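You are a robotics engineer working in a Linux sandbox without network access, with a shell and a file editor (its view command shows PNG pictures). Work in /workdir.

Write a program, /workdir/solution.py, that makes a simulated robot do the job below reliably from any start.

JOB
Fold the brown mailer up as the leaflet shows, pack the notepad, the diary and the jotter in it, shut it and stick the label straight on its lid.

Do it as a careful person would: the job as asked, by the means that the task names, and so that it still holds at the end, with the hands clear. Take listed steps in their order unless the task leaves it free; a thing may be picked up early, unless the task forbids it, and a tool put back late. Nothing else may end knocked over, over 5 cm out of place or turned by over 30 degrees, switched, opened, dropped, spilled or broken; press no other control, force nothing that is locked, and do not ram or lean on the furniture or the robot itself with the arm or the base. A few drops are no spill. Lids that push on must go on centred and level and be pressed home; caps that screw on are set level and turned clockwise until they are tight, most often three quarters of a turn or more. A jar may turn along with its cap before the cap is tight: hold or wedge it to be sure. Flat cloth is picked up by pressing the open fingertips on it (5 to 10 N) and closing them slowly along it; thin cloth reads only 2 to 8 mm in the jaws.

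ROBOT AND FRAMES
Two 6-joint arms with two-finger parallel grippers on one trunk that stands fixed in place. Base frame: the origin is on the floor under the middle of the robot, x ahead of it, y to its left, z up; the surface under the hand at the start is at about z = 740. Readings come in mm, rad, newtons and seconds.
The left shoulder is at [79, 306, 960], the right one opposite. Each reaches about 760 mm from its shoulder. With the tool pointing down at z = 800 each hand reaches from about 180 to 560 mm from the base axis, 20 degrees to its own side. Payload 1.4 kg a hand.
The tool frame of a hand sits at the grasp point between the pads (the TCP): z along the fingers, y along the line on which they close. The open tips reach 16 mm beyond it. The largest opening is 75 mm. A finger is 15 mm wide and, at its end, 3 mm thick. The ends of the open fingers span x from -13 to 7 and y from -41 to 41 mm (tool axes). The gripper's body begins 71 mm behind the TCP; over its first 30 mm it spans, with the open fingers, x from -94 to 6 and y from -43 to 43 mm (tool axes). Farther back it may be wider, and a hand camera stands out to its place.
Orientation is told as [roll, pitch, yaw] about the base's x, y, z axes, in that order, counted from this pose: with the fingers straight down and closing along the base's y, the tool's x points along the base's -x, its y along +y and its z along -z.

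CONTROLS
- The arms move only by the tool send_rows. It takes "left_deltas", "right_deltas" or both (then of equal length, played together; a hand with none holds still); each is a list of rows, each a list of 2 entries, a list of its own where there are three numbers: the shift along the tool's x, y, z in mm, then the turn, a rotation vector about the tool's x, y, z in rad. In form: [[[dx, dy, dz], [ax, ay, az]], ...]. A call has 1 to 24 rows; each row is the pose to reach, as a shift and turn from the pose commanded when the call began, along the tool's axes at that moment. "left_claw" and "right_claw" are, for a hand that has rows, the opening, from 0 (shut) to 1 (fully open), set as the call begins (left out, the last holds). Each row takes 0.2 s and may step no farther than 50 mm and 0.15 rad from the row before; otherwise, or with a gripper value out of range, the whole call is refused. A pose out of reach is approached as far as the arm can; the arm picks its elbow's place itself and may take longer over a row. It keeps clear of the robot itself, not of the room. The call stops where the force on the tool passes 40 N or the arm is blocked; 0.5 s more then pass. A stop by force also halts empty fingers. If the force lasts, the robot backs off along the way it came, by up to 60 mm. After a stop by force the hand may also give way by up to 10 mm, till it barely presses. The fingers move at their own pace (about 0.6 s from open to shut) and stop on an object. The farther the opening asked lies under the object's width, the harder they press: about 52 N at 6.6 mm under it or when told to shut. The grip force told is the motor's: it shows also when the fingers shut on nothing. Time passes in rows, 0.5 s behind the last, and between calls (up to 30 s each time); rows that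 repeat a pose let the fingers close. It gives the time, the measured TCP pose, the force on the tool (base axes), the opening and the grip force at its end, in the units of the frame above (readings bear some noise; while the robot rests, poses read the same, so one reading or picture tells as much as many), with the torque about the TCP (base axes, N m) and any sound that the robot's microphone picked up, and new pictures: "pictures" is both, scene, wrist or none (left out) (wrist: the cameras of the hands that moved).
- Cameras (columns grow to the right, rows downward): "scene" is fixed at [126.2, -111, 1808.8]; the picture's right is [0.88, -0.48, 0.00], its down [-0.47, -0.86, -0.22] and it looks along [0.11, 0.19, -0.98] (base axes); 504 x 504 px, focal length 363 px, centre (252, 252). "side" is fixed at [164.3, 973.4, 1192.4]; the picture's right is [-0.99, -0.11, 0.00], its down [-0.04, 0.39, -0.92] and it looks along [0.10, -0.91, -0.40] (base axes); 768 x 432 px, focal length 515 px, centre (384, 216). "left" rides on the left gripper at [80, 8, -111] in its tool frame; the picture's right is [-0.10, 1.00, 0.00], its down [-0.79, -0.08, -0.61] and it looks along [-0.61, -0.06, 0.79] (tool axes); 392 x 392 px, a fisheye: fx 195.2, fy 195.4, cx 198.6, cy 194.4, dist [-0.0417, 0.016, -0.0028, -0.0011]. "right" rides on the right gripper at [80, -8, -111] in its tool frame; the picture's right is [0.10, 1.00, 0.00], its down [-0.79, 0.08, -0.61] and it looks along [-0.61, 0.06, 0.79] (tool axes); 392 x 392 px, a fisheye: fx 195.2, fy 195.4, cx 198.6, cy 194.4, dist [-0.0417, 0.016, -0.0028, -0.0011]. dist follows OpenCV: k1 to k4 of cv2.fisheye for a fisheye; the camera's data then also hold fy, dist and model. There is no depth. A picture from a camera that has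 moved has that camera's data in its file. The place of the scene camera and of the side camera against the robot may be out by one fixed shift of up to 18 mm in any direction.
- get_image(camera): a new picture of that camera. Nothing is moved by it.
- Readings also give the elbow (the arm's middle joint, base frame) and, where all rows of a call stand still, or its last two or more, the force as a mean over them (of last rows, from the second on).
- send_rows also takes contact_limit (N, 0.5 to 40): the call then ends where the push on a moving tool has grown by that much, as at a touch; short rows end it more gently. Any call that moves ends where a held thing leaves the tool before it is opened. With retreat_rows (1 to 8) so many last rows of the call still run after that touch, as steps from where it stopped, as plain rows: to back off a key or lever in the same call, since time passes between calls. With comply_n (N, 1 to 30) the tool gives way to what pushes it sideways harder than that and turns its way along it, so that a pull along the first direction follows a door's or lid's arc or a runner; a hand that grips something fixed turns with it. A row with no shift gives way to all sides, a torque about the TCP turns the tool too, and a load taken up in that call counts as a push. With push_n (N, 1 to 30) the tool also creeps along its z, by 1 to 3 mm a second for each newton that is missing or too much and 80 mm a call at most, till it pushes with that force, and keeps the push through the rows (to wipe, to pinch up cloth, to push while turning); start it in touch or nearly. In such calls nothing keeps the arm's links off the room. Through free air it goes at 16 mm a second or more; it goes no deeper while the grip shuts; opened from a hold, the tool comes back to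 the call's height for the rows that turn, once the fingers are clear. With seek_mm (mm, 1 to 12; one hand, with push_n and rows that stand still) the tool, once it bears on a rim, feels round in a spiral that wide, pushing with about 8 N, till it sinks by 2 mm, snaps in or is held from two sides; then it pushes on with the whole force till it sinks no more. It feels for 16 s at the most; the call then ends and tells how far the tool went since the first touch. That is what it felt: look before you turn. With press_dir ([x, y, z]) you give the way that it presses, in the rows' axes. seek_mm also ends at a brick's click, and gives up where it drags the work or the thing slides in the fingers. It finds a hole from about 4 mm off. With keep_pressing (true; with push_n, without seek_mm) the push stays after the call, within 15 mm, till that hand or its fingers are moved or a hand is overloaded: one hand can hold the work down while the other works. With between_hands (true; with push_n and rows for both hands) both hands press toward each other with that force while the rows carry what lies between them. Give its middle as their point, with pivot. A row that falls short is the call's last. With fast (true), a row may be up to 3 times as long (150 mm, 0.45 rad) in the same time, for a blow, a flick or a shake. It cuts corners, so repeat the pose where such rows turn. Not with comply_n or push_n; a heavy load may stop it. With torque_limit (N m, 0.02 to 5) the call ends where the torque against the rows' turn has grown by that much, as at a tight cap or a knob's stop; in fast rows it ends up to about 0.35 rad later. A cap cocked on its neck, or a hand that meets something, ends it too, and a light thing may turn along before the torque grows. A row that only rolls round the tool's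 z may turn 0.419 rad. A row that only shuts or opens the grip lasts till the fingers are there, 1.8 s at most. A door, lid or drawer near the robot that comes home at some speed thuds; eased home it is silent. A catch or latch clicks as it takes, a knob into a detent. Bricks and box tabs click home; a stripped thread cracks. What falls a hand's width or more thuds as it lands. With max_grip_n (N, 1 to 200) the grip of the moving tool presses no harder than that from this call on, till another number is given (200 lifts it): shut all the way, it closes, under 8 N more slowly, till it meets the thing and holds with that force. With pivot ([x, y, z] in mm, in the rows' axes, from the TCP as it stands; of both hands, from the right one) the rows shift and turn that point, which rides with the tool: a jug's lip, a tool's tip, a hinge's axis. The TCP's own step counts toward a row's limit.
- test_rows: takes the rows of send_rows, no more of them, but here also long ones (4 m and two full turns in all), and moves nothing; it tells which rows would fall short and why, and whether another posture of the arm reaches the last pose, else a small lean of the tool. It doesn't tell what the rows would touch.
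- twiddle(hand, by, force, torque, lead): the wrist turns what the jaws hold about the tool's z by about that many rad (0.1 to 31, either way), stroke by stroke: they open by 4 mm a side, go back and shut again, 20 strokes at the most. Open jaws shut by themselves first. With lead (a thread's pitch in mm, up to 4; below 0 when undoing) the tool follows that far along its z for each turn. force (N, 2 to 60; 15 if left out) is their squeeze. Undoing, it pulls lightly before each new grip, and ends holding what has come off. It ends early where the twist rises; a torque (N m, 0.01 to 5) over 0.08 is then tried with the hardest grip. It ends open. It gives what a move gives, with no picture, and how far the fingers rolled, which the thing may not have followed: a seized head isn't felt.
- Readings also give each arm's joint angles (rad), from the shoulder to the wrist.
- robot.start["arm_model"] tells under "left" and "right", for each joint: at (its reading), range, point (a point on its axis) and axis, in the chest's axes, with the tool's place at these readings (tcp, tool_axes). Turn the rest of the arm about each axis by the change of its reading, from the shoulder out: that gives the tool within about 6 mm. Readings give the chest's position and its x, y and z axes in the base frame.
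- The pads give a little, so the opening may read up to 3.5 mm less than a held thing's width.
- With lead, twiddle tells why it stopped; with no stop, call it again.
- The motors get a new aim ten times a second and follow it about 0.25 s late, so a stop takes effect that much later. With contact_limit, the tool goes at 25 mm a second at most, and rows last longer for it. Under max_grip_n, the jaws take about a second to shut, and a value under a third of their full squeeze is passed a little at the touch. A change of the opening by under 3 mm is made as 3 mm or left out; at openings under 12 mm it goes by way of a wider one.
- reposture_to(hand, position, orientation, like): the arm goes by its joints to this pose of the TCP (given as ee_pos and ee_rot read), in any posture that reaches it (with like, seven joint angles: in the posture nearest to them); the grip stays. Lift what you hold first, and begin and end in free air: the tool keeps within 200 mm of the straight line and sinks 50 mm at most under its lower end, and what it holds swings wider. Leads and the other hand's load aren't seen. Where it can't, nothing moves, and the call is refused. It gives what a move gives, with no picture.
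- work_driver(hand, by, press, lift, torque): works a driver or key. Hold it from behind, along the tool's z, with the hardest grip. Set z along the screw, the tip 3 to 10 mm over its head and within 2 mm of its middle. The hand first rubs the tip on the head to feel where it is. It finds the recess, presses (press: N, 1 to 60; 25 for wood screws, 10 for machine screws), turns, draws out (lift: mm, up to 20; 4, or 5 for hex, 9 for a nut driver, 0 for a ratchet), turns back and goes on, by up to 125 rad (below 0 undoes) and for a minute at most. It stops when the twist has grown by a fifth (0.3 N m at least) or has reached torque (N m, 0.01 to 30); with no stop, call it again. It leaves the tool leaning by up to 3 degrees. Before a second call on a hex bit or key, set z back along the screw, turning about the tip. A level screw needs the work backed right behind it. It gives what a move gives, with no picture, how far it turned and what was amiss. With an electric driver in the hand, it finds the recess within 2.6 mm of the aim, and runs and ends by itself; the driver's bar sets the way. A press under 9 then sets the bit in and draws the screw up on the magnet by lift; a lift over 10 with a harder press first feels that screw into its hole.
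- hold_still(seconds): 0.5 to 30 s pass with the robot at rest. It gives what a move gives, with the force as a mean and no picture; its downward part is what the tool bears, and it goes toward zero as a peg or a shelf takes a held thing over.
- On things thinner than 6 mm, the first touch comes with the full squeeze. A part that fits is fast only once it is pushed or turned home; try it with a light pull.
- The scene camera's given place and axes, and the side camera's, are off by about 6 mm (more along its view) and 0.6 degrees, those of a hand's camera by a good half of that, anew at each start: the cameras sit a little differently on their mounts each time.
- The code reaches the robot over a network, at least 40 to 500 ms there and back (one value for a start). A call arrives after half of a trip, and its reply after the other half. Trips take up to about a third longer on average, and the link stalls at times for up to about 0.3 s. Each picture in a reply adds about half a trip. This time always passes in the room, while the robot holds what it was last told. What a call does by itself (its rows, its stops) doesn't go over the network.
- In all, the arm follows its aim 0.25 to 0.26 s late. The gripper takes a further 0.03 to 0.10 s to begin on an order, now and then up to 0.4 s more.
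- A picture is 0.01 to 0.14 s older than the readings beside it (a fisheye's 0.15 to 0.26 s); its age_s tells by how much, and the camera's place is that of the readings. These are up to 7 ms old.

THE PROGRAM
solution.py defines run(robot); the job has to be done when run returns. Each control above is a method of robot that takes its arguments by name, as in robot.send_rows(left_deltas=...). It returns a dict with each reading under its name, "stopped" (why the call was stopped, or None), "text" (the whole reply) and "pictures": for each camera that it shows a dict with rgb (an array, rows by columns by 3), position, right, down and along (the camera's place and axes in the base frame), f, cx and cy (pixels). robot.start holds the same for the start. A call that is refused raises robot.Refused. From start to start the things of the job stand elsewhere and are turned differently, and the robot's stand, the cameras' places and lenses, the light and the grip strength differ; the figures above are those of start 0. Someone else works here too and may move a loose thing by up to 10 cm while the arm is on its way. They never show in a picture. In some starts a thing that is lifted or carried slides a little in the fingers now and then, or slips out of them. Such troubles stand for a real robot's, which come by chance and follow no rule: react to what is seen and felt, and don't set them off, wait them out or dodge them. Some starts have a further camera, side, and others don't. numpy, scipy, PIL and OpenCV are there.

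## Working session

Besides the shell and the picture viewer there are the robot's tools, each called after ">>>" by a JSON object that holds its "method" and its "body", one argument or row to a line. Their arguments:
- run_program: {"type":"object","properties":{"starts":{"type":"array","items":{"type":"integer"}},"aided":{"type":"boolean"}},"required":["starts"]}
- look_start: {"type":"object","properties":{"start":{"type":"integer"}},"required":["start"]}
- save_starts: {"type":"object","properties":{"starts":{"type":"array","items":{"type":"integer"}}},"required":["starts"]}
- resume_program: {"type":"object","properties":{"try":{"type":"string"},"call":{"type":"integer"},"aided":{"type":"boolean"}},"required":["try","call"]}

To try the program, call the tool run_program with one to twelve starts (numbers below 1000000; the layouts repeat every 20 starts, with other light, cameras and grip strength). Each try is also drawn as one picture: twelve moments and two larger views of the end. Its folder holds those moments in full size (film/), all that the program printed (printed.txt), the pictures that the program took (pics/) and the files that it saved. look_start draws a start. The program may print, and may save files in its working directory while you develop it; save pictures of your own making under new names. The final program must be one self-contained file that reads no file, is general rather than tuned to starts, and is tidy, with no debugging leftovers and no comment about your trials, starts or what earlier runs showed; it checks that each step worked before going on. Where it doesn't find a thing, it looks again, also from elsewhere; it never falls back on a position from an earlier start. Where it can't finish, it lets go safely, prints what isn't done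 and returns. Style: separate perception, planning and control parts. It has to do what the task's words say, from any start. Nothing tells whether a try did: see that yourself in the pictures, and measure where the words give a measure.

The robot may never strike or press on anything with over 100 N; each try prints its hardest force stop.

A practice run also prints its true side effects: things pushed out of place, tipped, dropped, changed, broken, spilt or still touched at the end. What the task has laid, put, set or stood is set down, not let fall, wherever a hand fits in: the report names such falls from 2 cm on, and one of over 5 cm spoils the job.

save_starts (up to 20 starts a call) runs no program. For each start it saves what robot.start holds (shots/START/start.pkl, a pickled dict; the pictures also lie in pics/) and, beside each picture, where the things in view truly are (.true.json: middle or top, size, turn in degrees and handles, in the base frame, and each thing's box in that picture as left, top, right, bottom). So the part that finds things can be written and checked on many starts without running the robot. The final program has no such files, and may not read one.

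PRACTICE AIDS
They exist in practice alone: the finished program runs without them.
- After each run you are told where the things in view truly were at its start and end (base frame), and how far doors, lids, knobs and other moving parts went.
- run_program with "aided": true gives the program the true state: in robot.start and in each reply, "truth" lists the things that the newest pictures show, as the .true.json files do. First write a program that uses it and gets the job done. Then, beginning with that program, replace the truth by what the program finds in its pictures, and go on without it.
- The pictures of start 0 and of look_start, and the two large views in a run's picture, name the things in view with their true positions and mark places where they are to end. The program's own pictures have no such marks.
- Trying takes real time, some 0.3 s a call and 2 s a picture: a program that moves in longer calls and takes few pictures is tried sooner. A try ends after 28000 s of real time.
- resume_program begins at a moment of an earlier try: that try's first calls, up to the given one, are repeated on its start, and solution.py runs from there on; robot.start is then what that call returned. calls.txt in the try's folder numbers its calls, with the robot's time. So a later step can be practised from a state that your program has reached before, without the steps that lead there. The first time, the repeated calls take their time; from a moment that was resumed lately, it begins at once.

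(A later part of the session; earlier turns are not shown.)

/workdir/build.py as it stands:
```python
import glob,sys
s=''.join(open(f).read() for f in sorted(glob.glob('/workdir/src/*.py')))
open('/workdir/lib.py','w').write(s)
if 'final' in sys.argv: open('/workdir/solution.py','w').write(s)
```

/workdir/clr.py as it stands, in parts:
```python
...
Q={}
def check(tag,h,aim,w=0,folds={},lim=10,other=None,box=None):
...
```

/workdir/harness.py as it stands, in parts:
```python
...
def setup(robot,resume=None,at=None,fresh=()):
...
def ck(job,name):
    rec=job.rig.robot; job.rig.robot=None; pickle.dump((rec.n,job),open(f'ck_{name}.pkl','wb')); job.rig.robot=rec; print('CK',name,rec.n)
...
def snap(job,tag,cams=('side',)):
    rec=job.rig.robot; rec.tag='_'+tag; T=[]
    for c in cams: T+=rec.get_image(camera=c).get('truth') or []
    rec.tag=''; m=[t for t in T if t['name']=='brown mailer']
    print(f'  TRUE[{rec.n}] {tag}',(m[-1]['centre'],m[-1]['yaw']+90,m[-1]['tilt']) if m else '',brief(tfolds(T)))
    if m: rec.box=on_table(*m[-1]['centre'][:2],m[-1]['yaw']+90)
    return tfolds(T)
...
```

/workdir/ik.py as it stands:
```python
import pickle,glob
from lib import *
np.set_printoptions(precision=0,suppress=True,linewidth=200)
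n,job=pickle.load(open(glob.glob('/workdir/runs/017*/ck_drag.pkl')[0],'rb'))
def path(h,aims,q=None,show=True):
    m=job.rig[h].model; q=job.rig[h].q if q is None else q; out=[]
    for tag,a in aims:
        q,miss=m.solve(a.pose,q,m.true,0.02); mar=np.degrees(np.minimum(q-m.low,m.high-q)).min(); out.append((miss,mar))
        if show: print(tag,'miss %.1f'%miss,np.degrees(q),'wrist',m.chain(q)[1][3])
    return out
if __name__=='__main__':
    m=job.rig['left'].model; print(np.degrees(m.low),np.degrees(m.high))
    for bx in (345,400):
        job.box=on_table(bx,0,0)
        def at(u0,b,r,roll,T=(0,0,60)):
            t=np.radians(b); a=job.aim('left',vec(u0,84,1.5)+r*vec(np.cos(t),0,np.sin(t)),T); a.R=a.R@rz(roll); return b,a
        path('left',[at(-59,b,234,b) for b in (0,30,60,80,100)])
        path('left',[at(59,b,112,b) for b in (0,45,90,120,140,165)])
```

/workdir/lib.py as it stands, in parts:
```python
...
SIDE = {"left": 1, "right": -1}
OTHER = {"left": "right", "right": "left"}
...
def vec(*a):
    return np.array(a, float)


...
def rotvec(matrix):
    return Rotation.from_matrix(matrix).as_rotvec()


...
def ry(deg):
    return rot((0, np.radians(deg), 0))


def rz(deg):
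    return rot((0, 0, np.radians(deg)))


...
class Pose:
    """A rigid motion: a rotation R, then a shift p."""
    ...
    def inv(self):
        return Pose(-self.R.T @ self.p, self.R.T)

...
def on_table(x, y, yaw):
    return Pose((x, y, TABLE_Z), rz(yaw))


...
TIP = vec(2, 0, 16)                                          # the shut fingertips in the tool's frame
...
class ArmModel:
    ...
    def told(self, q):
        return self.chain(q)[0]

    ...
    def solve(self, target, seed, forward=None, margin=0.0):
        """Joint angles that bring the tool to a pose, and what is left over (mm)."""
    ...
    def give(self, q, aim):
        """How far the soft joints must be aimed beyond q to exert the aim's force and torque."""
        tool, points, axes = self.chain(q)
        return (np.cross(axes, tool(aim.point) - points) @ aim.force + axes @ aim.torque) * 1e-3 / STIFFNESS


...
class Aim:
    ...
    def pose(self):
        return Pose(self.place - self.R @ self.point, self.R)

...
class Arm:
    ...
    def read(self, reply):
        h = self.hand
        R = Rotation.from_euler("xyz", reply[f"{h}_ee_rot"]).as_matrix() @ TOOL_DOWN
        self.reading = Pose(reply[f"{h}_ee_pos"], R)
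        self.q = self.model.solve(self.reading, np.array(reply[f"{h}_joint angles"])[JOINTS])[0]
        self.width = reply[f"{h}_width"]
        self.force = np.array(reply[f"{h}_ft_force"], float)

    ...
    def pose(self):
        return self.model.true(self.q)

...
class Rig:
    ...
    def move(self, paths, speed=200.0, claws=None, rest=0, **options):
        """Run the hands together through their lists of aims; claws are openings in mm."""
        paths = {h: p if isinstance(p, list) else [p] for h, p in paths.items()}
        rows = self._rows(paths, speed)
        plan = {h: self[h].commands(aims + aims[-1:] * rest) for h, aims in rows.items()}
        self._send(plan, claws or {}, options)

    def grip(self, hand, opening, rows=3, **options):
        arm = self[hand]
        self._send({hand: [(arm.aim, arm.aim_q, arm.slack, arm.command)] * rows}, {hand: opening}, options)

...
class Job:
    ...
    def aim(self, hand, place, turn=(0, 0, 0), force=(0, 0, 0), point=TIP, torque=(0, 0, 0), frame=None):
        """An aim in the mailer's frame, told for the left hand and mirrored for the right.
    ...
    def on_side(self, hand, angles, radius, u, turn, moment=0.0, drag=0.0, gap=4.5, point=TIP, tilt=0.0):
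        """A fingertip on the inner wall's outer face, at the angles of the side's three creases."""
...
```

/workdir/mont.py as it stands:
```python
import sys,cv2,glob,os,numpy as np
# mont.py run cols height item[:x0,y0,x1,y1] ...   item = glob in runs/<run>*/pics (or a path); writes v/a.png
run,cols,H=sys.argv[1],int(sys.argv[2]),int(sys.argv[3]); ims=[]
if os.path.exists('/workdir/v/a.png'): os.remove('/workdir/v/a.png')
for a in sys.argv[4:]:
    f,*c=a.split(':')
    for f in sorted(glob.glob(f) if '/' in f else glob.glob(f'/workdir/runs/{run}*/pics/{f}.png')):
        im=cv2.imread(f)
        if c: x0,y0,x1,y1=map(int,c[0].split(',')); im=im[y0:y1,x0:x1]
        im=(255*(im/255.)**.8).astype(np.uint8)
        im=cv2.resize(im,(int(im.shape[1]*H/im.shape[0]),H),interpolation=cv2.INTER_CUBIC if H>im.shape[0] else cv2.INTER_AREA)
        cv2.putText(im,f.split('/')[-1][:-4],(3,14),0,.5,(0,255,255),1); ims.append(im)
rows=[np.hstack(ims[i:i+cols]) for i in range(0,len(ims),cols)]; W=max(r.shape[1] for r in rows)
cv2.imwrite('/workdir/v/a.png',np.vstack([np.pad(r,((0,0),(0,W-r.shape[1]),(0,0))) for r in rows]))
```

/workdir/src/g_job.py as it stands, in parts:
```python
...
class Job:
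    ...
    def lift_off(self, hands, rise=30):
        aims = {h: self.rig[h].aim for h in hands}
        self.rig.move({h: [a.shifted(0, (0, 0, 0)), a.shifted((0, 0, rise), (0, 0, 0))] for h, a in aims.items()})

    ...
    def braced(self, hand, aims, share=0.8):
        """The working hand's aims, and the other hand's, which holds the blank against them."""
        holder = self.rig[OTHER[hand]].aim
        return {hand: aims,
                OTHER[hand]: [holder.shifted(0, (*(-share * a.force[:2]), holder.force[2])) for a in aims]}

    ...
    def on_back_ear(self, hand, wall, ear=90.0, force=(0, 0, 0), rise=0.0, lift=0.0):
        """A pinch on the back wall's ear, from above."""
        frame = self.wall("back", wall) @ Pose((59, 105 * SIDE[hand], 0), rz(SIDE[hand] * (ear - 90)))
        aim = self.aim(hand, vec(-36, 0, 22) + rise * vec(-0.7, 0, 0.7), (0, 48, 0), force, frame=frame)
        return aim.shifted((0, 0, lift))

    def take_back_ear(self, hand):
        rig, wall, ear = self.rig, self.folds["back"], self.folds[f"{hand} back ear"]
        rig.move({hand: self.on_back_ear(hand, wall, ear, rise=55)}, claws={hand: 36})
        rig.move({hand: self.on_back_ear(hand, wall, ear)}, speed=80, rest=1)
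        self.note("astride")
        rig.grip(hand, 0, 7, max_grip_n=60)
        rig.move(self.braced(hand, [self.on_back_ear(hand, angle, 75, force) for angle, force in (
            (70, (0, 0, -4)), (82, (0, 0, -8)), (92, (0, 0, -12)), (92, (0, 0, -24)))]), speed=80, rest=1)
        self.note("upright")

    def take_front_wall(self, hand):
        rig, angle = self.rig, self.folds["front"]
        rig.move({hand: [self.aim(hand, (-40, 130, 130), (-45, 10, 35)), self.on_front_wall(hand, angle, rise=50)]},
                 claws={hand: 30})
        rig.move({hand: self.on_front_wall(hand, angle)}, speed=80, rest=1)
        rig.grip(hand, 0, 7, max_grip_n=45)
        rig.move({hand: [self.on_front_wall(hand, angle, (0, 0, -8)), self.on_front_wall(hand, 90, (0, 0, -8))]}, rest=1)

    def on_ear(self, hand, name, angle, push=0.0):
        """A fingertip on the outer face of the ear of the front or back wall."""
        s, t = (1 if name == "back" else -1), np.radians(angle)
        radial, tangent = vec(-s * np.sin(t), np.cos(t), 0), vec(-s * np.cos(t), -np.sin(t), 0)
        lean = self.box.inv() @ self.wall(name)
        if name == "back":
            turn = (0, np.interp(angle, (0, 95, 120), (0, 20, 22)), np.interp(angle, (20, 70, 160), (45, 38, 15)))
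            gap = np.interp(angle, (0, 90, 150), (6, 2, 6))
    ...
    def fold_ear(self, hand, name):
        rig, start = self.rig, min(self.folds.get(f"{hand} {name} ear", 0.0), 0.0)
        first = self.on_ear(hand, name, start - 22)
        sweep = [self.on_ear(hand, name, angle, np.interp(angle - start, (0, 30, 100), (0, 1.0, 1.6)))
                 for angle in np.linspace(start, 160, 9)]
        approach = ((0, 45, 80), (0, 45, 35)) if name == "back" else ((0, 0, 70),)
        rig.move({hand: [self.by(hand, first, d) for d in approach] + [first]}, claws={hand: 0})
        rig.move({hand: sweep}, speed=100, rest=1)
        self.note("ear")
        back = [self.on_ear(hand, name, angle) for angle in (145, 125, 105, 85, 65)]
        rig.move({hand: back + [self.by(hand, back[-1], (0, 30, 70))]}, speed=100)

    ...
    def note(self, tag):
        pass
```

```bash
cd /workdir; cat runs/066*/log.txt; python3 mont.py 066 4 260 'p*[rtdec]_side:200,60,640,430'
```

```text
resumed at 88 off 0.2
  TRUE[91] loc [391.   49.7   0.3] ypr [-1.1  0.  -0.1] back=59 front=88 Rfe=1 | ~Lo=1 Lw=13
 [98] flat l [20.6 57.7  3.7] e[-1.6  3.2 -2.8] r1 F[ 0.7  0.6 19.7] w0 | r [-17.1 -19.1   9.9] e[-2.7  0.9 -6.5] r1 F[-2.6 -0.9 27.8] w0
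  TRUE[99] flat [391.3  49.8   0.8] ypr [-1.   0.1  0. ] back=59 front=162 Lfe=-79 Lw=13 Rfe=-79 | ~
 [100] front l [20.4 58.   3.8] e[-1.9  3.5 -2.7] r1 F[ 0.1  0.  20.2] w0 | r [-104.7  -20.3   47.7] e[-0.7 -0.3 -0.8] r0 F[ 3.9  2.9 -2. ] w0
  TRUE[101] front [391.3  50.    0.5] ypr [-1.   0.   0.1] back=59 front=89 Lfe=-41 Lw=13 Rfe=-41 | ~
  TRUE[103] loc [391.3  50.    0.5] ypr [-1.   0.   0.1] back=59 front=89 Lfe=-41 Lw=13 Rfe=-41 | ~
CK front 103
 [106] ear l [20.2 57.7  3.8] e[-1.9  3.5 -2.7] r1 F[ 0.1  0.  19.7] w0 | r [-46.7 -71.6  29.1] e[-5.4 -1.6 -3.1] r1 F[ 5.3  0.1 -1.8] w0
  TRUE[107] ear [391.4  50.    0.5] ypr [-0.9  0.  -0. ] back=59 front=82 Lfe=-41 Rfe=172 | ~Lw=13
  TRUE[110] loc [391.3  49.9   0.6] ypr [-1.  -0.  -0.1] back=59 front=82 Lfe=-41 Rfe=90 | ~Lw=13
 [112] ear l [19.9 58.9  4. ] e[-2.1  4.7 -2.6] r1 F[-0.3  0.1 20.6] w0 | r [ 65.3 -67.9  39.6] e[6.6 2.5 2.1] r2 F[-3.4 -3.5  0.4] w0
  TRUE[113] ear [390.7  51.7   0.5] ypr [-1.3  0.1 -0. ] back=59 front=82 Rfe=90 | ~Lfe=-41 Lw=13
  TRUE[116] loc [390.8  51.6   0.4] ypr [-1.3  0.1 -0. ] back=59 front=82 Lfe=-41 | ~Lw=13 Rfe=90
CK rears 116
  TRUE[124] loc [390.9  51.6   0.6] ypr [-1.2  0.  -0.1] back=50 front=82 Lfe=-41 Rfe=90 | ~Lw=13
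 [126] ear l [-50.7  72.   32.3] e[-5.2  1.9 -2. ] r1 F[ 3.2  1.1 -1.3] w0 | r [ 13.3 -57.1   0. ] e[-0.1 -2.6 -2.5] r1 F[ 1.7 -1.1 20.5] w0
  TRUE[127] ear [390.8  51.7   0.6] ypr [-1.2 -0.1 -0. ] back=50 front=74 Lfe=172 Rfe=90 | ~Lw=13
  TRUE[130] loc [390.8  51.7   0.5] ypr [-1.2 -0.1 -0. ] back=50 front=74 Lfe=90 Rfe=90 | ~Lw=13
 [132] ear l [65.  72.4 36.1] e[ 1.2  2.  -1. ] r0 F[-1.7  1.6  1. ] w0 | r [ 13.4 -57.2  -0.1] e[-0.1 -2.7 -2.5] r1 F[-0.5 -2.2 19.5] w0
  TRUE[133] ear [391.   51.6   0.4] ypr [-1.3  0.  -0. ] back=49 front=74 Lbe=153 Lfe=90 Lw=13 Rfe=90 | ~
  TRUE[136] loc [391.   51.7   0.5] ypr [-1.2 -0.   0. ] back=49 front=74 Lbe=80 Lw=13 Rfe=90 | ~Lfe=90
CK ears 136
 [138] astride l [ 44.7 111.8  40. ] e[-1.   0.2 -0.2] r0 F[-0.   0.9  2.1] w36 | r [ 13.3 -57.2  -0.1] e[-0.  -2.7 -2.6] r1 F[-1.  -2.1 19.5] w0
  TRUE[139] astride [391.1  51.6   0.5] ypr [-1.2 -0.1  0. ] back=49 front=74 Lbe=80 Lfe=90 Lw=13 Rfe=90 | ~
   [141] left hand out of reach, approached as far as the arm can: row 12 (row 12: the arm would meet the robot's body; short by 5.0 mm and 0.017 rad) | stopped in row 13 (left hand): the arm was blocked; the commanded pose is now the measured one
EXC Blocked stopped in row 13 (left hand): the arm was blocked; the commanded pose is now the measured one [('run', 17), ('take_back_ear', 974), ('move', 648), ('_send', 717)]
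 [141] at exc l [ 36.6 113.5  30.9] e[0. 0. 0.] r0 F[-0.2  0.7  2.9] w2 | r [ 12.  -55.4   5. ] e[0. 0. 0.] r0 F[-0.   0.5  2.6] w0
  TRUE[144] exc ([391.0, 51.0, 742.0], 2.0, 0) back=63 front=74 Lbe=78 Lfe=90 Rfe=90
```

View /workdir/v/a.png

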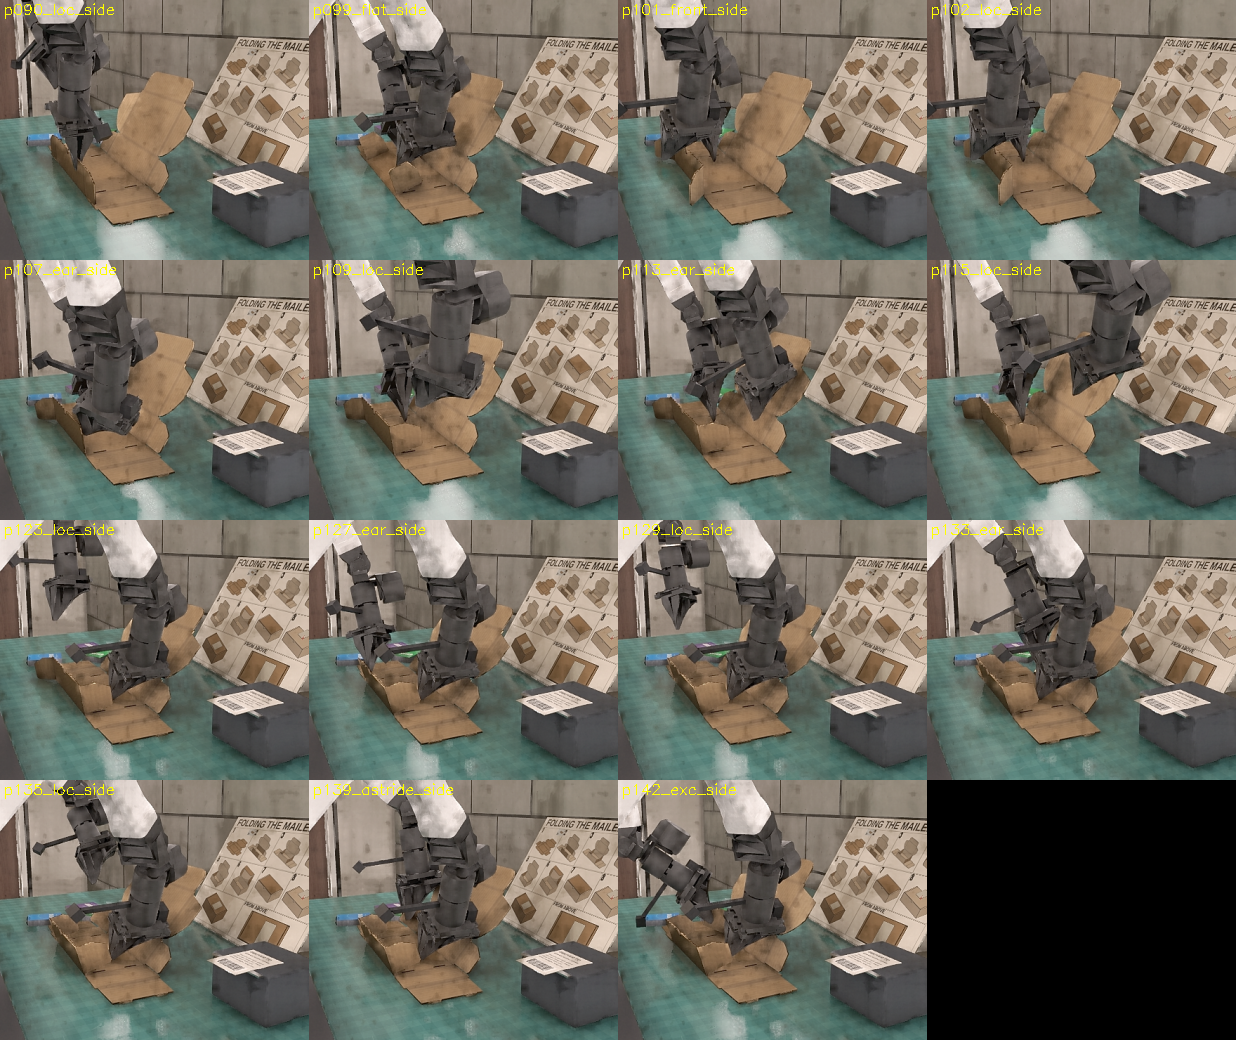

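```bash
cd /workdir
cat > solution.py <<'E'
import sys
sys.path.insert(0,'/workdir')
from harness import *
@guard
def run(robot):
    job,rec=setup(robot); rig=job.rig; L,R='left','right'
    job.box=on_table(0,0,0)
    rig.move({R:job.aim(R,(330,420,220)),L:job.aim(L,(400,200,200))})
    arm=rig[L]
    def ok(x,y,z,turn):
        rows=[]
        for p in ((470,y,z+60),(x,y,z)):
            s=arm.command.inv()@job.aim(L,p,turn).pose; rows.append([s.p.tolist(),rotvec(s.R).tolist()])
        t=robot.test_rows(left_deltas=rows)['text']
        return 'every row is in reach' in t, t
    for y in (60,160,260):
      for turn,z in (((0,20,0),20),((0,30,0),20),((0,40,0),20),((0,50,0),20),((0,30,30),80),((-45,30,20),60),((-90,30,20),60),((50,5,15),30),((0,0,25),20),((-90,0,42),34),((-90,25,25),3)):
        lo,hi=160,480
        if not ok(hi,y,z,turn)[0]: print(y,turn,'no',ok(hi,y,z,turn)[1][:100]); continue
        while hi-lo>10:
            m=(lo+hi)/2
            if ok(m,y,z,turn)[0]: hi=m
            else: lo=m
        a=job.aim(L,(hi,y,z),turn); q=arm.model.solve(a.pose,arm.q)[0]
        why=re.search(r'\((.*?)[;)]',ok(lo-5,y,z,turn)[1])
        print(y,turn,z,'min x',hi,'cam',a.pose((85,8,-118))-(0,0,740),'wrist',a.pose((-46,0,-164))-(0,0,740),'q',np.degrees(q).round(),why and why.group(1)[-28:])
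E
```

```text
(no output)
```

>>> {"method": "run_program", "body": {
  "starts": [15],
  "aided": true
}}

```text
start 15: the program ran to its end; ended at 38 s after 232 calls; force stops 0; side effects: none; picture: runs/067_start15/film.png
truly, at the start (base frame, mm): brown mailer middle [322.0, -11.0, 741.0], turned -82.0 degrees; notepad middle [342.0, 322.0, 748.0], turned -13.0 degrees; brown mailer inside top [326.0, -10.0, 743.0], turned -82.0 degrees; diary middle [472.0, 390.0, 748.0], turned 6.0 degrees; jotter middle [472.0, 270.0, 748.0], turned -127.0 degrees; label middle [506.0, -268.0, 815.0], turned -88.0 degrees; brown mailer front wall middle [235.0, -23.0, 741.0], turned to 0.0 degrees (shut 90.0, open 0.0); brown mailer left inner wall middle [295.0, 189.0, 741.0], turned to 0.0 degrees (shut 90.0, open 0.0); brown mailer right front ear middle [254.0, -153.0, 741.0], turned to -0.0 degrees (shut 90.0, open 0.0); brown mailer right outer wall middle [341.0, -147.0, 741.0], turned to 0.0 degrees (shut 90.0, open 0.0); brown mailer left wall top middle [299.0, 157.0, 741.0], turned to 0.0 degrees (shut 90.0, open 0.0); brown mailer left back ear middle [390.0, 131.0, 741.0], turned to 0.0 degrees (shut 90.0, open 0.0); brown mailer left front ear middle [219.0, 107.0, 741.0], turned to -0.0 degrees (shut 90.0, open 0.0); brown mailer back wall middle [410.0, 1.0, 741.0], turned to -0.0 degrees (shut 90.0, open 0.0); brown mailer left outer wall middle [304.0, 125.0, 741.0], turned to 0.0 degrees (shut 90.0, open 0.0); brown mailer right wall top middle [345.0, -179.0, 741.0], turned to 0.0 degrees (shut 90.0, open 0.0)
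truly, at the end (base frame, mm): brown mailer middle [322.0, -11.0, 741.0], turned -82.0 degrees; notepad middle [342.0, 322.0, 748.0], turned -13.0 degrees; brown mailer inside top [326.0, -10.0, 743.0], turned -82.0 degrees; diary middle [472.0, 390.0, 748.0], turned 6.0 degrees; jotter middle [472.0, 270.0, 748.0], turned -127.0 degrees; label middle [506.0, -268.0, 815.0], turned -88.0 degrees; brown mailer left back ear middle [390.0, 131.0, 741.0], turned to 0.0 degrees (shut 90.0, open 0.0); brown mailer left lid wing middle [480.0, 130.0, 741.0], turned to 0.0 degrees (shut 90.0, open 0.0); brown mailer left inner wall middle [295.0, 189.0, 741.0], turned to 0.0 degrees (shut 90.0, open 0.0); brown mailer left wall top middle [299.0, 157.0, 741.0], turned to 0.0 degrees (shut 90.0, open 0.0); brown mailer left outer wall middle [304.0, 125.0, 741.0], turned to 0.0 degrees (shut 90.0, open 0.0); brown mailer back wall middle [410.0, 1.0, 741.0], turned to -0.0 degrees (shut 90.0, open 0.0); brown mailer left front ear middle [219.0, 107.0, 741.0], turned to -0.0 degrees (shut 90.0, open 0.0); brown mailer lid middle [495.0, 13.0, 741.0], turned to -0.0 degrees (shut 90.0, open 0.0); brown mailer right inner wall middle [350.0, -211.0, 741.0], turned to 0.0 degrees (shut 90.0, open 0.0); brown mailer tuck flap middle [577.0, 24.0, 741.0], turned to -0.0 degrees (shut 90.0, open 0.0)
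truly, parts that move: brown mailer front wall turns from 90 (shut) to 0 (open) degrees: 0 at the start, 0 to 0 on the way, 0 at the end; brown mailer left inner wall turns from 90 (shut) to 0 (open) degrees: 0 at the start, 0 to 0 on the way, 0 at the end; brown mailer right front ear turns from 90 (shut) to 0 (open) degrees: -0 at the start, -0 to -0 on the way, -0 at the end; brown mailer right outer wall turns from 90 (shut) to 0 (open) degrees: 0 at the start, 0 to 0 on the way, 0 at the end; brown mailer left wall top turns from 90 (shut) to 0 (open) degrees: 0 at the start, 0 to 0 on the way, 0 at the end; brown mailer left back ear turns from 90 (shut) to 0 (open) degrees: 0 at the start, 0 to 0 on the way, 0 at the end; brown mailer left front ear turns from 90 (shut) to 0 (open) degrees: -0 at the start, -0 to -0 on the way, -0 at the end; brown mailer back wall turns from 90 (shut) to 0 (open) degrees: -0 at the start, -0 to -0 on the way, -0 at the end
```

```bash
cd /workdir; cat runs/067*/log.txt | cut -c1-170
```

```text
60 (0, 20, 0) 20 min x 310.0 cam [186.2  68.  117.5] wrist [293.5  60.  205.6] q [ 46.  26. 123.  17. 104.  44.]  would meet the robot's body
60 (0, 30, 0) 20 min x 320.0 cam [181.1  68.   94.5] wrist [271.6  60.  199.9] q [ 49.  24. 129.   6. 112.  45.]  would meet the robot's body
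60 (0, 40, 0) 20 min x 330.0 cam [180.3  68.   69.3] wrist [251.1  60.  188.7] q [ 52.  24. 135.  -6. 120.  44.]  would meet the robot's body
60 (0, 50, 0) 20 min x 340.0 cam [184.   68.   42.6] wrist [233.   60.  172.5] q [ 55.  26. 140. -21. 129.  42.]  would meet the robot's body
60 (0, 30, 30) 80 min x 210.0 cam [ 75.  120.  135.5] wrist [165.8 152.2 235.8] q [ 55. -13. 164. -13.  97.  52.]  would meet the robot's body
60 (-45, 30, 20) 60 min x 290.0 cam [184.1 159.6 121.4] wrist [228.3  89.8 233.2] q [ 51.   8. 144.  -6. 100.   3.]  would meet the robot's body
60 (-90, 30, 20) 60 min x 270.0 cam [218.7 182.6 145.2] wrist [177.6  73.6 221.2] q [ 62.   8. 147.  -8. 106. -32.]  would meet the robot's body
60 (50, 5, 15) 30 min x 220.0 cam [148.5  37.5 168.9] wrist [235.6 142.4 196.3] q [ 42.  12. 147.   7.  82.  93.]  would meet the robot's body
60 (0, 0, 25) 20 min x 170.0 cam [ 87.  123.9 138.1] wrist [218.  136.1 183.1] q [ 46.  13. 152.  -4.  73.  49.]  would meet the robot's body
60 (-90, 0, 42) 34 min x 230.0 cam [238.  211.3  78. ] wrist [230.  144.8 199.9] q [ 42.   9. 154. -14.  60. -40.]  would meet the robot's body
60 (-90, 25, 25) 3 min x 270.0 cam [230.1 190.9  81.6] wrist [191.9  90.1 169.4] q [ 58.  21. 152. -28.  97. -35.]  would meet the robot's body
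160 (0, 20, 0) 20 min x 310.0 cam [186.2 168.  117.5] wrist [293.5 160.  205.6] q [ 31.  15. 140.   8. 100.  30.]  would meet the robot's body
160 (0, 30, 0) 20 min x 320.0 cam [181.1 168.   94.5] wrist [271.6 160.  199.9] q [ 34.  13. 147.  -6. 106.  30.]  would meet the robot's body
160 (0, 40, 0) 20 min x 330.0 cam [180.3 168.   69.3] wrist [251.1 160.  188.7] q [ 37.  13. 154. -21. 113.  30.]  would meet the robot's body
160 (0, 50, 0) 20 min x 340.0 cam [184.  168.   42.6] wrist [233.  160.  172.5] q [ 39.  19. 160. -41. 119.  28.]  would meet the robot's body
160 (0, 30, 30) 80 min x 250.0 cam [115.  220.  135.5] wrist [205.8 252.2 235.8] q [ 18. -23. 169.  -5.  72.  25.]  would meet the robot's body
160 (-45, 30, 20) 60 min x 290.0 cam [184.1 259.6 121.4] wrist [228.3 189.8 233.2] q [ 33.  -7. 159.  -8.  90. -12.]  would meet the robot's body
160 (-90, 30, 20) 60 min x 270.0 cam [218.7 282.6 145.2] wrist [177.6 173.6 221.2] q [ 47. -11. 166. -10.  98. -46.]  would meet the robot's body
160 (50, 5, 15) 30 min x 220.0 cam [148.5 137.5 168.9] wrist [235.6 242.4 196.3] q [ 19.   3. 158.   9.  77.  70.]  would meet the robot's body
160 (0, 0, 25) 20 min x 200.0 cam [117.  223.9 138.1] wrist [248.  236.1 183.1] q [ 19.  10. 155.   6.  66.  20.]  would meet the robot's body
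160 (-90, 0, 42) 34 min x 230.0 cam [238.  311.3  78. ] wrist [230.  244.8 199.9] q [ 17.   1. 160.   4.  50. -68.]  would meet the robot's body
160 (-90, 25, 25) 3 min x 270.0 cam [230.1 290.9  81.6] wrist [191.9 190.1 169.4] q [ 39.  12. 170. -37.  87. -50.]  would meet the robot's body
260 (0, 20, 0) 20 min x 310.0 cam [186.2 268.  117.5] wrist [293.5 260.  205.6] q [ 10.   9. 149.   3.  93.   9.]  would meet the robot's body
260 (0, 30, 0) 20 min x 320.0 cam [181.1 268.   94.5] wrist [271.6 260.  199.9] q [ 11.   6. 157. -13.  95.   9.]  would meet the robot's body
260 (0, 40, 0) 20 min x 330.0 cam [180.3 268.   69.3] wrist [251.1 260.  188.7] q [ 12.   7. 165. -32.  98.   9.]  would meet the robot's body
260 (0, 50, 0) 20 min x 340.0 cam [184.  268.   42.6] wrist [233.  260.  172.5] q [ 13.  17. 172. -58. 100.   9.]  would meet the robot's body
260 (0, 30, 30) 80 min x 260.0 cam [125.  320.  135.5] wrist [215.8 352.2 235.8] q [-19. -16. 162.  13.  53. -12.]  would meet the robot's body
260 (-45, 30, 20) 60 min x 290.0 cam [184.1 359.6 121.4] wrist [228.3 289.8 233.2] q [  3. -16. 164.  -0.  72. -37.]  would meet the robot's body
260 (-90, 30, 20) 60 min x 270.0 cam [218.7 382.6 145.2] wrist [177.6 273.6 221.2] q [ 12. -31. 175.   2.  77. -75.] ts end (1 is at the shoulder
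260 (50, 5, 15) 30 min x 220.0 cam [148.5 237.5 168.9] wrist [235.6 342.4 196.3] q [-13.   4. 156.  18.  74.  37.]  would meet the robot's body
260 (0, 0, 25) 20 min x 210.0 cam [127.  323.9 138.1] wrist [258.  336.1 183.1] q [-11.  13. 151.  21.  65. -12.]  would meet the robot's body
260 (-90, 0, 42) 34 min x 230.0 cam [238.  411.3  78. ] wrist [230.  344.8 199.9] q [ -16.    7.  153.   34.   50. -111.]  would meet the robot's body
260 (-90, 25, 25) 3 min x 270.0 cam [230.1 390.9  81.6] wrist [191.9 290.1 169.4] q [  3.   5. 175. -30.  67. -81.] ts end (1 is at the shoulder
```

```bash
cd /workdir
cat >> clr.py <<'E'
def cmd(h,aim):
    m=job.rig[h].model; q=m.solve(aim.pose,Q.get(h,job.rig[h].q),m.true,.02)[0]; j=q+m.give(q,aim); P=m.told(j)
    return f'      cmd cam {P((85,8*SIDE[h],-118))-(0,0,740)} tip {P(TIP)-aim.place} margin {np.degrees(np.minimum(j-m.low,m.high-j)).min():.0f}'
def env(o,h):
    P=job.box.inv()(np.vstack(list(o.values())))*(1,SIDE[h],1); P=P[P[:,2]<82]
    return f'      env v<{P[:,1].max():.0f} u {P[:,0].min():.0f}..{P[:,0].max():.0f}' if len(P) else ''
E
cat > t24.py <<'E'
from clr import *
L,R='left','right'
job.box=on_table(405,55,0)
F={'front':90,'back':92,'lid':2,'left wing':13,'left front ear':90,'left back ear':80,'right back ear':88,'right front ear':90}
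def ear(wall,e,t,rise=0,force=(0,0,0)):
    frame = job.wall("back", wall) @ Pose((59, 105, 0), rz((e - 90)))
    return job.aim(L, vec(-40, 0, 18) + rise * vec(-0.6, 0, .8), (0, t, 0), force,frame=frame)
for t in (36,42):
  for wall,e,rise in ((55,80,55),(55,80,0),(92,80,0)):
    a=ear(wall,e,t,rise,(0,0,-18*(wall>90)))
    o=check(f'hold t{t} {wall} {rise}',L,a,30 if wall<60 else 3,dict(F,back=wall,**{'left back ear':e}),lim=14)
  print(cmd(L,a))
F['lid']=-30
for name,yaw,fw in (('y0',0,20),('y30',30,15),('y-45',-45,15)):
  print(name)
  for ang,r,inw,k in (((17,0,0),36,48,.3),((35,0,0),34,48,.4),((60,0,0),30,46,.7),((88,0,0),24,42,1),((90,50,14),24,25,1),((90,90,25),24,12,1),((90,90,50),24,0,1),((90,90,85),30,-10,1)):
    G=dict(F,**dict(zip(('right outer','right top','right inner'),ang)))
    check(f'  {ang}',R,job.on_side(R,ang,r,-15,(yaw,fw*k,inw)),0,G,lim=8,other=o)
E
python3 t24.py
```

```text
hold t36 55 55 l  J4:28 
hold t36 55 0 l  J4:37 f+/Lbe:13 f+/Lw:-1 f-/lid:4 f-/Lbe:14 f-/Lw:6 plate/lid:11 plate/Lw:-0 j5/tuck:10
hold t36 92 0 l  J3:40 f+/lid:8 f+/Lfe:11 f+/Lbe:0 f+/Lw:-0 f-/lid:3 f-/Lfe:1 f-/Lbe:0 f-/Lw:0 plate/lid:11 plate/Lw:-0 j5/tuck:9
      cmd cam [219. 224.  62.] tip [-87.  30. -55.] margin 37
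hold t42 55 55 l  J4:38 
hold t42 55 0 l  J4:47 f+/Lbe:13 f+/Lw:-1 f-/Lbe:14 plate/Lw:6
hold t42 92 0 l  J3:34 f+/Lfe:11 f+/Lbe:0 f+/Lw:1 f-/Lfe:1 f-/Lbe:0 f-/Lw:10 plate/Lw:6
      cmd cam [206. 229.  46.] tip [-93.  33. -62.] margin 31
y0
  (17, 0, 0) r  J5:42 f+/Ri:0 f-/Ri:-1
  (35, 0, 0) r  J5:42 f+/Ri:-0 f-/Ri:-0
  (60, 0, 0) r  J5:48 f+/Ri:-0 f-/Ri:7
  (88, 0, 0) r  J3:50 f+/Ri:6
  (90, 50, 14) r  J3:61 
  (90, 90, 25) r  J4:65 
  (90, 90, 50) r  J4:53 f-/Ri:5
  (90, 90, 85) r  J4:45 f+/Ri:6 f-/Rfe:3 f-/Ro:6 f-/Rt:-0 f-/Ri:-0 OTHER:53
y30
  (17, 0, 0) r  J5:41 f+/Ri:-0 f-/Ri:-0
  (35, 0, 0) r  J5:42 f+/Ri:-0 f-/Ri:-0
  (60, 0, 0) r  J5:46 f+/Ri:0 f-/Ri:6
  (88, 0, 0) r  J3:52 f+/Ri:6
  (90, 50, 14) r  J6:57 
  (90, 90, 25) r  J6:54 f-/Rt:8 f-/Ri:8
  (90, 90, 50) r  J4:50 f+/Rt:8 f+/Ri:7 f-/Ro:8 f-/Rt:2 f-/Ri:2
  (90, 90, 85) r  J4:42 f+/Rfe:7 f+/Ro:3 f+/Rt:0 f+/Ri:0 f-/Rfe:0 f-/Ro:-1 f-/Rt:-1 f-/Ri:-0
y-45
  (17, 0, 0) r  J5:42 f+/Ri:0 f-/Ri:0
  (35, 0, 0) r  J5:43 f+/Ri:-0 f-/Ri:-1
  (60, 0, 0) r  J5:48 f+/Ri:0 f-/Ri:-1
  (88, 0, 0) r  J3:54 f+/Ri:-1 f-/Ri:3
  (90, 50, 14) r  J4:66 
  (90, 90, 25) r  J4:56 
  (90, 90, 50) r  J4:44 f-/Ri:7 OTHER:42
  (90, 90, 85) r  J4:36 f+/Ri:5 f-/Rfe:5 f-/Ro:8 f-/Rt:1 f-/Ri:-0 OTHER:26
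```

```bash
cd /workdir; python3 - <<'E'
s=open('src/g_job.py').read()
s=s.replace('''vec(-36, 0, 22) + rise * vec(-0.7, 0, 0.7), (0, 48, 0), force, frame=frame)''','''vec(-40, 0, 18) + rise * vec(-0.6, 0, 0.8), (0, 40, 0), force, frame=frame)''')
a=s.index('    def take_back_ear'); b=s.index('    def take_front_wall')
s=s[:a]+'''    def take_back_ear(self, hand):
        rig, wall, ear = self.rig, self.folds["back"], self.folds[f"{hand} back ear"]
        rig.move({hand: self.on_back_ear(hand, wall, ear, rise=55)}, claws={hand: 30})
        rig.move({hand: self.on_back_ear(hand, wall, ear)}, speed=80, rest=1)
        self.note("astride")
        rig.grip(hand, 0, 7, max_grip_n=200)
        self.lift_off([OTHER[hand]], 90)
        rig.move({hand: [self.on_back_ear(hand, angle, 80, (0, 0, -down)) for angle, down in (
            (wall, 2), (70, 9), (82, 12), (92, 14), (92, 18))]}, speed=80, rest=1)
        self.note("upright")

    def lean_lid_back(self, hand):
        """Bend the lid back, so that it stays clear of the side flaps and the hands."""
        rig = self.rig

        def on(angle, push=0.0, gap=3.0):
            radial, normal = ry(angle)[:, 2], ry(angle)[:, 0]
            return self.aim(hand, vec(59, 40, 60) + 100 * radial - gap * normal, (-80, 28, 12), push * normal)

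        rig.move({hand: [on(0, gap=50), on(0, gap=10)]}, claws={hand: 0})
        rig.move(self.braced(hand, [on(*step) for step in ((0, 1), (15, 3.5), (35, 4), (60, 4))]), speed=100, rest=1)
        self.note("lid")
        rig.move(self.braced(hand, [on(*step) for step in ((45, 2), (25, 0), (5, 0), (0, 0, 40))]), speed=100)

'''+s[b:]
s=s.replace('''approach = ((0, 45, 80), (0, 45, 35)) if name == "back"''','''approach = ((0, 45, 110), (0, 45, 52)) if name == "back"''')
open('src/g_job.py','w').write(s)
E
python3 build.py
cat > solution.py <<'E'
import sys
sys.path.insert(0,'/workdir')
from harness import *
@guard
def run(robot):
    job,rec=setup(robot,('066','ears')); rig=job.rig
    A=job.aim; here=job.here; L,R='left','right'
    job.take_back_ear(L); job.locate(); ck(job,'held')
    job.lean_lid_back(R); job.locate(); ck(job,'lid')
    rig.move({R:A(R,(0,170,160),(-30,10,30))})
    job.fold_ear(R,'back'); job.locate(); ck(job,'rear')
    snap(job,'end',('side','left','right','scene'))
E
```

```text
(no output)
```

>>> {"method": "resume_program", "body": {
  "try": "runs/066_start15",
  "call": 136,
  "aided": true
}}

```text
start 15: the program ran to its end; ended at 245 s after 18 calls; force stops 0; side effects: order box left back ear is still touched; order box left dust is still touched; picture: runs/068_start15/film.png
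truly, at the start (base frame, mm): brown mailer middle [322.0, -11.0, 741.0], turned -82.0 degrees; notepad middle [342.0, 322.0, 748.0], turned -13.0 degrees; brown mailer inside top [326.0, -10.0, 743.0], turned -82.0 degrees; diary middle [472.0, 390.0, 748.0], turned 6.0 degrees; jotter middle [472.0, 270.0, 748.0], turned -127.0 degrees; label middle [506.0, -268.0, 815.0], turned -88.0 degrees; brown mailer front wall middle [235.0, -23.0, 741.0], turned to 0.0 degrees (shut 90.0, open 0.0); brown mailer left inner wall middle [295.0, 189.0, 741.0], turned to 0.0 degrees (shut 90.0, open 0.0); brown mailer right front ear middle [254.0, -153.0, 741.0], turned to -0.0 degrees (shut 90.0, open 0.0); brown mailer right outer wall middle [341.0, -147.0, 741.0], turned to 0.0 degrees (shut 90.0, open 0.0); brown mailer left wall top middle [299.0, 157.0, 741.0], turned to 0.0 degrees (shut 90.0, open 0.0); brown mailer left back ear middle [390.0, 131.0, 741.0], turned to 0.0 degrees (shut 90.0, open 0.0); brown mailer left front ear middle [219.0, 107.0, 741.0], turned to -0.0 degrees (shut 90.0, open 0.0); brown mailer back wall middle [410.0, 1.0, 741.0], turned to -0.0 degrees (shut 90.0, open 0.0); brown mailer left outer wall middle [304.0, 125.0, 741.0], turned to 0.0 degrees (shut 90.0, open 0.0); brown mailer right wall top middle [345.0, -179.0, 741.0], turned to 0.0 degrees (shut 90.0, open 0.0)
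truly, at the end (base frame, mm): brown mailer middle [468.0, 39.0, 743.0], turned -49.0 degrees; notepad middle [342.0, 322.0, 748.0], turned -13.0 degrees; brown mailer inside top [471.0, 41.0, 744.0], turned -49.0 degrees; diary middle [472.0, 390.0, 748.0], turned 6.0 degrees; jotter middle [489.0, 301.0, 748.0], turned -140.0 degrees; label middle [506.0, -268.0, 815.0], turned -88.0 degrees; brown mailer left back ear middle [418.0, 161.0, 768.0], turned to 37.8 degrees (shut 90.0, open 0.0); brown mailer left outer wall middle [378.0, 142.0, 742.0], turned to 0.9 degrees (shut 90.0, open 0.0); brown mailer left wall top middle [357.0, 167.0, 742.0], turned to -0.1 degrees (shut 90.0, open 0.0); brown mailer left inner wall middle [336.0, 191.0, 742.0], turned to -0.1 degrees (shut 90.0, open 0.0); brown mailer left front ear middle [368.0, 91.0, 775.0], turned to 89.6 degrees (shut 90.0, open 0.0); brown mailer left lid wing middle [439.0, 171.0, 858.0], turned to -7.1 degrees (shut 90.0, open 0.0); brown mailer tuck flap middle [519.0, 86.0, 941.0], turned to -1.5 degrees (shut 90.0, open 0.0); brown mailer lid middle [514.0, 81.0, 858.0], turned to -6.0 degrees (shut 90.0, open 0.0); brown mailer front wall middle [418.0, -5.0, 771.0], turned to 73.9 degrees (shut 90.0, open 0.0); brown mailer back wall middle [512.0, 77.0, 772.0], turned to 91.5 degrees (shut 90.0, open 0.0)
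truly, parts that move: brown mailer front wall turns from 90 (shut) to 0 (open) degrees: 0 at the start, 0 to 161.6 on the way, 73.9 at the end; brown mailer left inner wall turns from 90 (shut) to 0 (open) degrees: 0 at the start, -0.1 to 0 on the way, -0.1 at the end; brown mailer right front ear turns from 90 (shut) to 0 (open) degrees: -0 at the start, -78.9 to 172 on the way, 90.1 at the end; brown mailer right outer wall turns from 90 (shut) to 0 (open) degrees: 0 at the start, 0 to 0.4 on the way, 0.4 at the end; brown mailer left wall top turns from 90 (shut) to 0 (open) degrees: 0 at the start, -0.1 to 0 on the way, -0.1 at the end; brown mailer left back ear turns from 90 (shut) to 0 (open) degrees: 0 at the start, 0 to 152.6 on the way, 37.8 at the end; brown mailer left front ear turns from 90 (shut) to 0 (open) degrees: -0 at the start, -78.9 to 171.8 on the way, 89.6 at the end; brown mailer back wall turns from 90 (shut) to 0 (open) degrees: -0 at the start, -0 to 91.5 on the way, 91.5 at the end
```

```bash
cd /workdir; cat runs/068*/log.txt; python3 mont.py 068 4 260 'p*_side:200,60,640,430'
```

```text
resumed at 136 off 0.2
 [138] astride l [ 40.3 112.6  39.7] e[ 0.1  0.3 -0.1] r0 F[0.2 0.  2.1] w30 | r [ 13.3 -57.2  -0.2] e[-0.  -2.7 -2.7] r1 F[-0.5 -1.3 19.7] w0
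  TRUE[139] astride [391.1  51.6   0.5] ypr [-1.3 -0.1 -0. ] back=48 front=74 Lbe=80 Lfe=90 Lw=11 Rfe=90 | ~
 [142] upright l [  9.2 115.    5.1] e[ -9.9   3.1 -11.5] r2 F[ 0.2  0.3 13.5] w2 | r [ 12.8 -54.5  92.3] e[-0.6  0.1 -0.2] r0 F[-0.3  0.4 -2.1] w0
  TRUE[143] upright [413.1  39.2   0.9] ypr [14.4 -0.1 -0.1] front=74 Lbe=64 Lfe=90 Lw=10 lid=-3 Rfe=90 Rw=-1 | ~back=91 Rbe=-1
  TRUE[145] loc [413.2  39.1   0.9] ypr [14.4 -0.1 -0.1] front=74 Lbe=64 Lfe=90 Lw=10 lid=-3 Rfe=90 Rw=-1 | ~back=91
CK held 145
 [147] lid l [ 21.  126.9   4.4] e[ -9.2   6.6 -12.2] r2 F[ 1.4  1.3 12.9] w2 | r [143.3 -40.3 104.3] e[-0.8 -0.3 -8.3] r1 F[-13.4  -4.6  -1.2] w0
  TRUE[148] lid [468.6  38.8   1.9] ypr [41.1  0.  -0.6] back=92 Lbe=38 Lfe=90 Lo=1 Lw=6 lid=-15 Rw=-1 tuck=-2 | ~front=74 Rfe=90
  TRUE[151] loc [468.5  38.8   2.1] ypr [41.1 -0.  -0.7] back=92 front=74 Lbe=38 Lfe=90 Lo=1 Lw=-7 lid=-6 tuck=-2 | ~Rfe=90 Rw=-1
CK lid 151
EXC Blocked the right hand cannot reach [521. -49. 900.] [('run', 10), ('move', 647), ('commands', 618)]
 [151] at exc l [ 35.3 140.5   4.7] e[ -4.2   9.9 -11.9] r2 F[-0.4  0.3 12.2] w2 | r [-41.8  -7.  158.7] e[ 0.6  0.7 -1.3] r0 F[ 5.1 -0.1 -0.2] w0
  TRUE[154] exc ([468.0, 39.0, 743.0], 41.0, 1) back=92 front=74 Lbe=38 Lfe=90 Lo=1 Lw=-7 lid=-6 tuck=-2
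```

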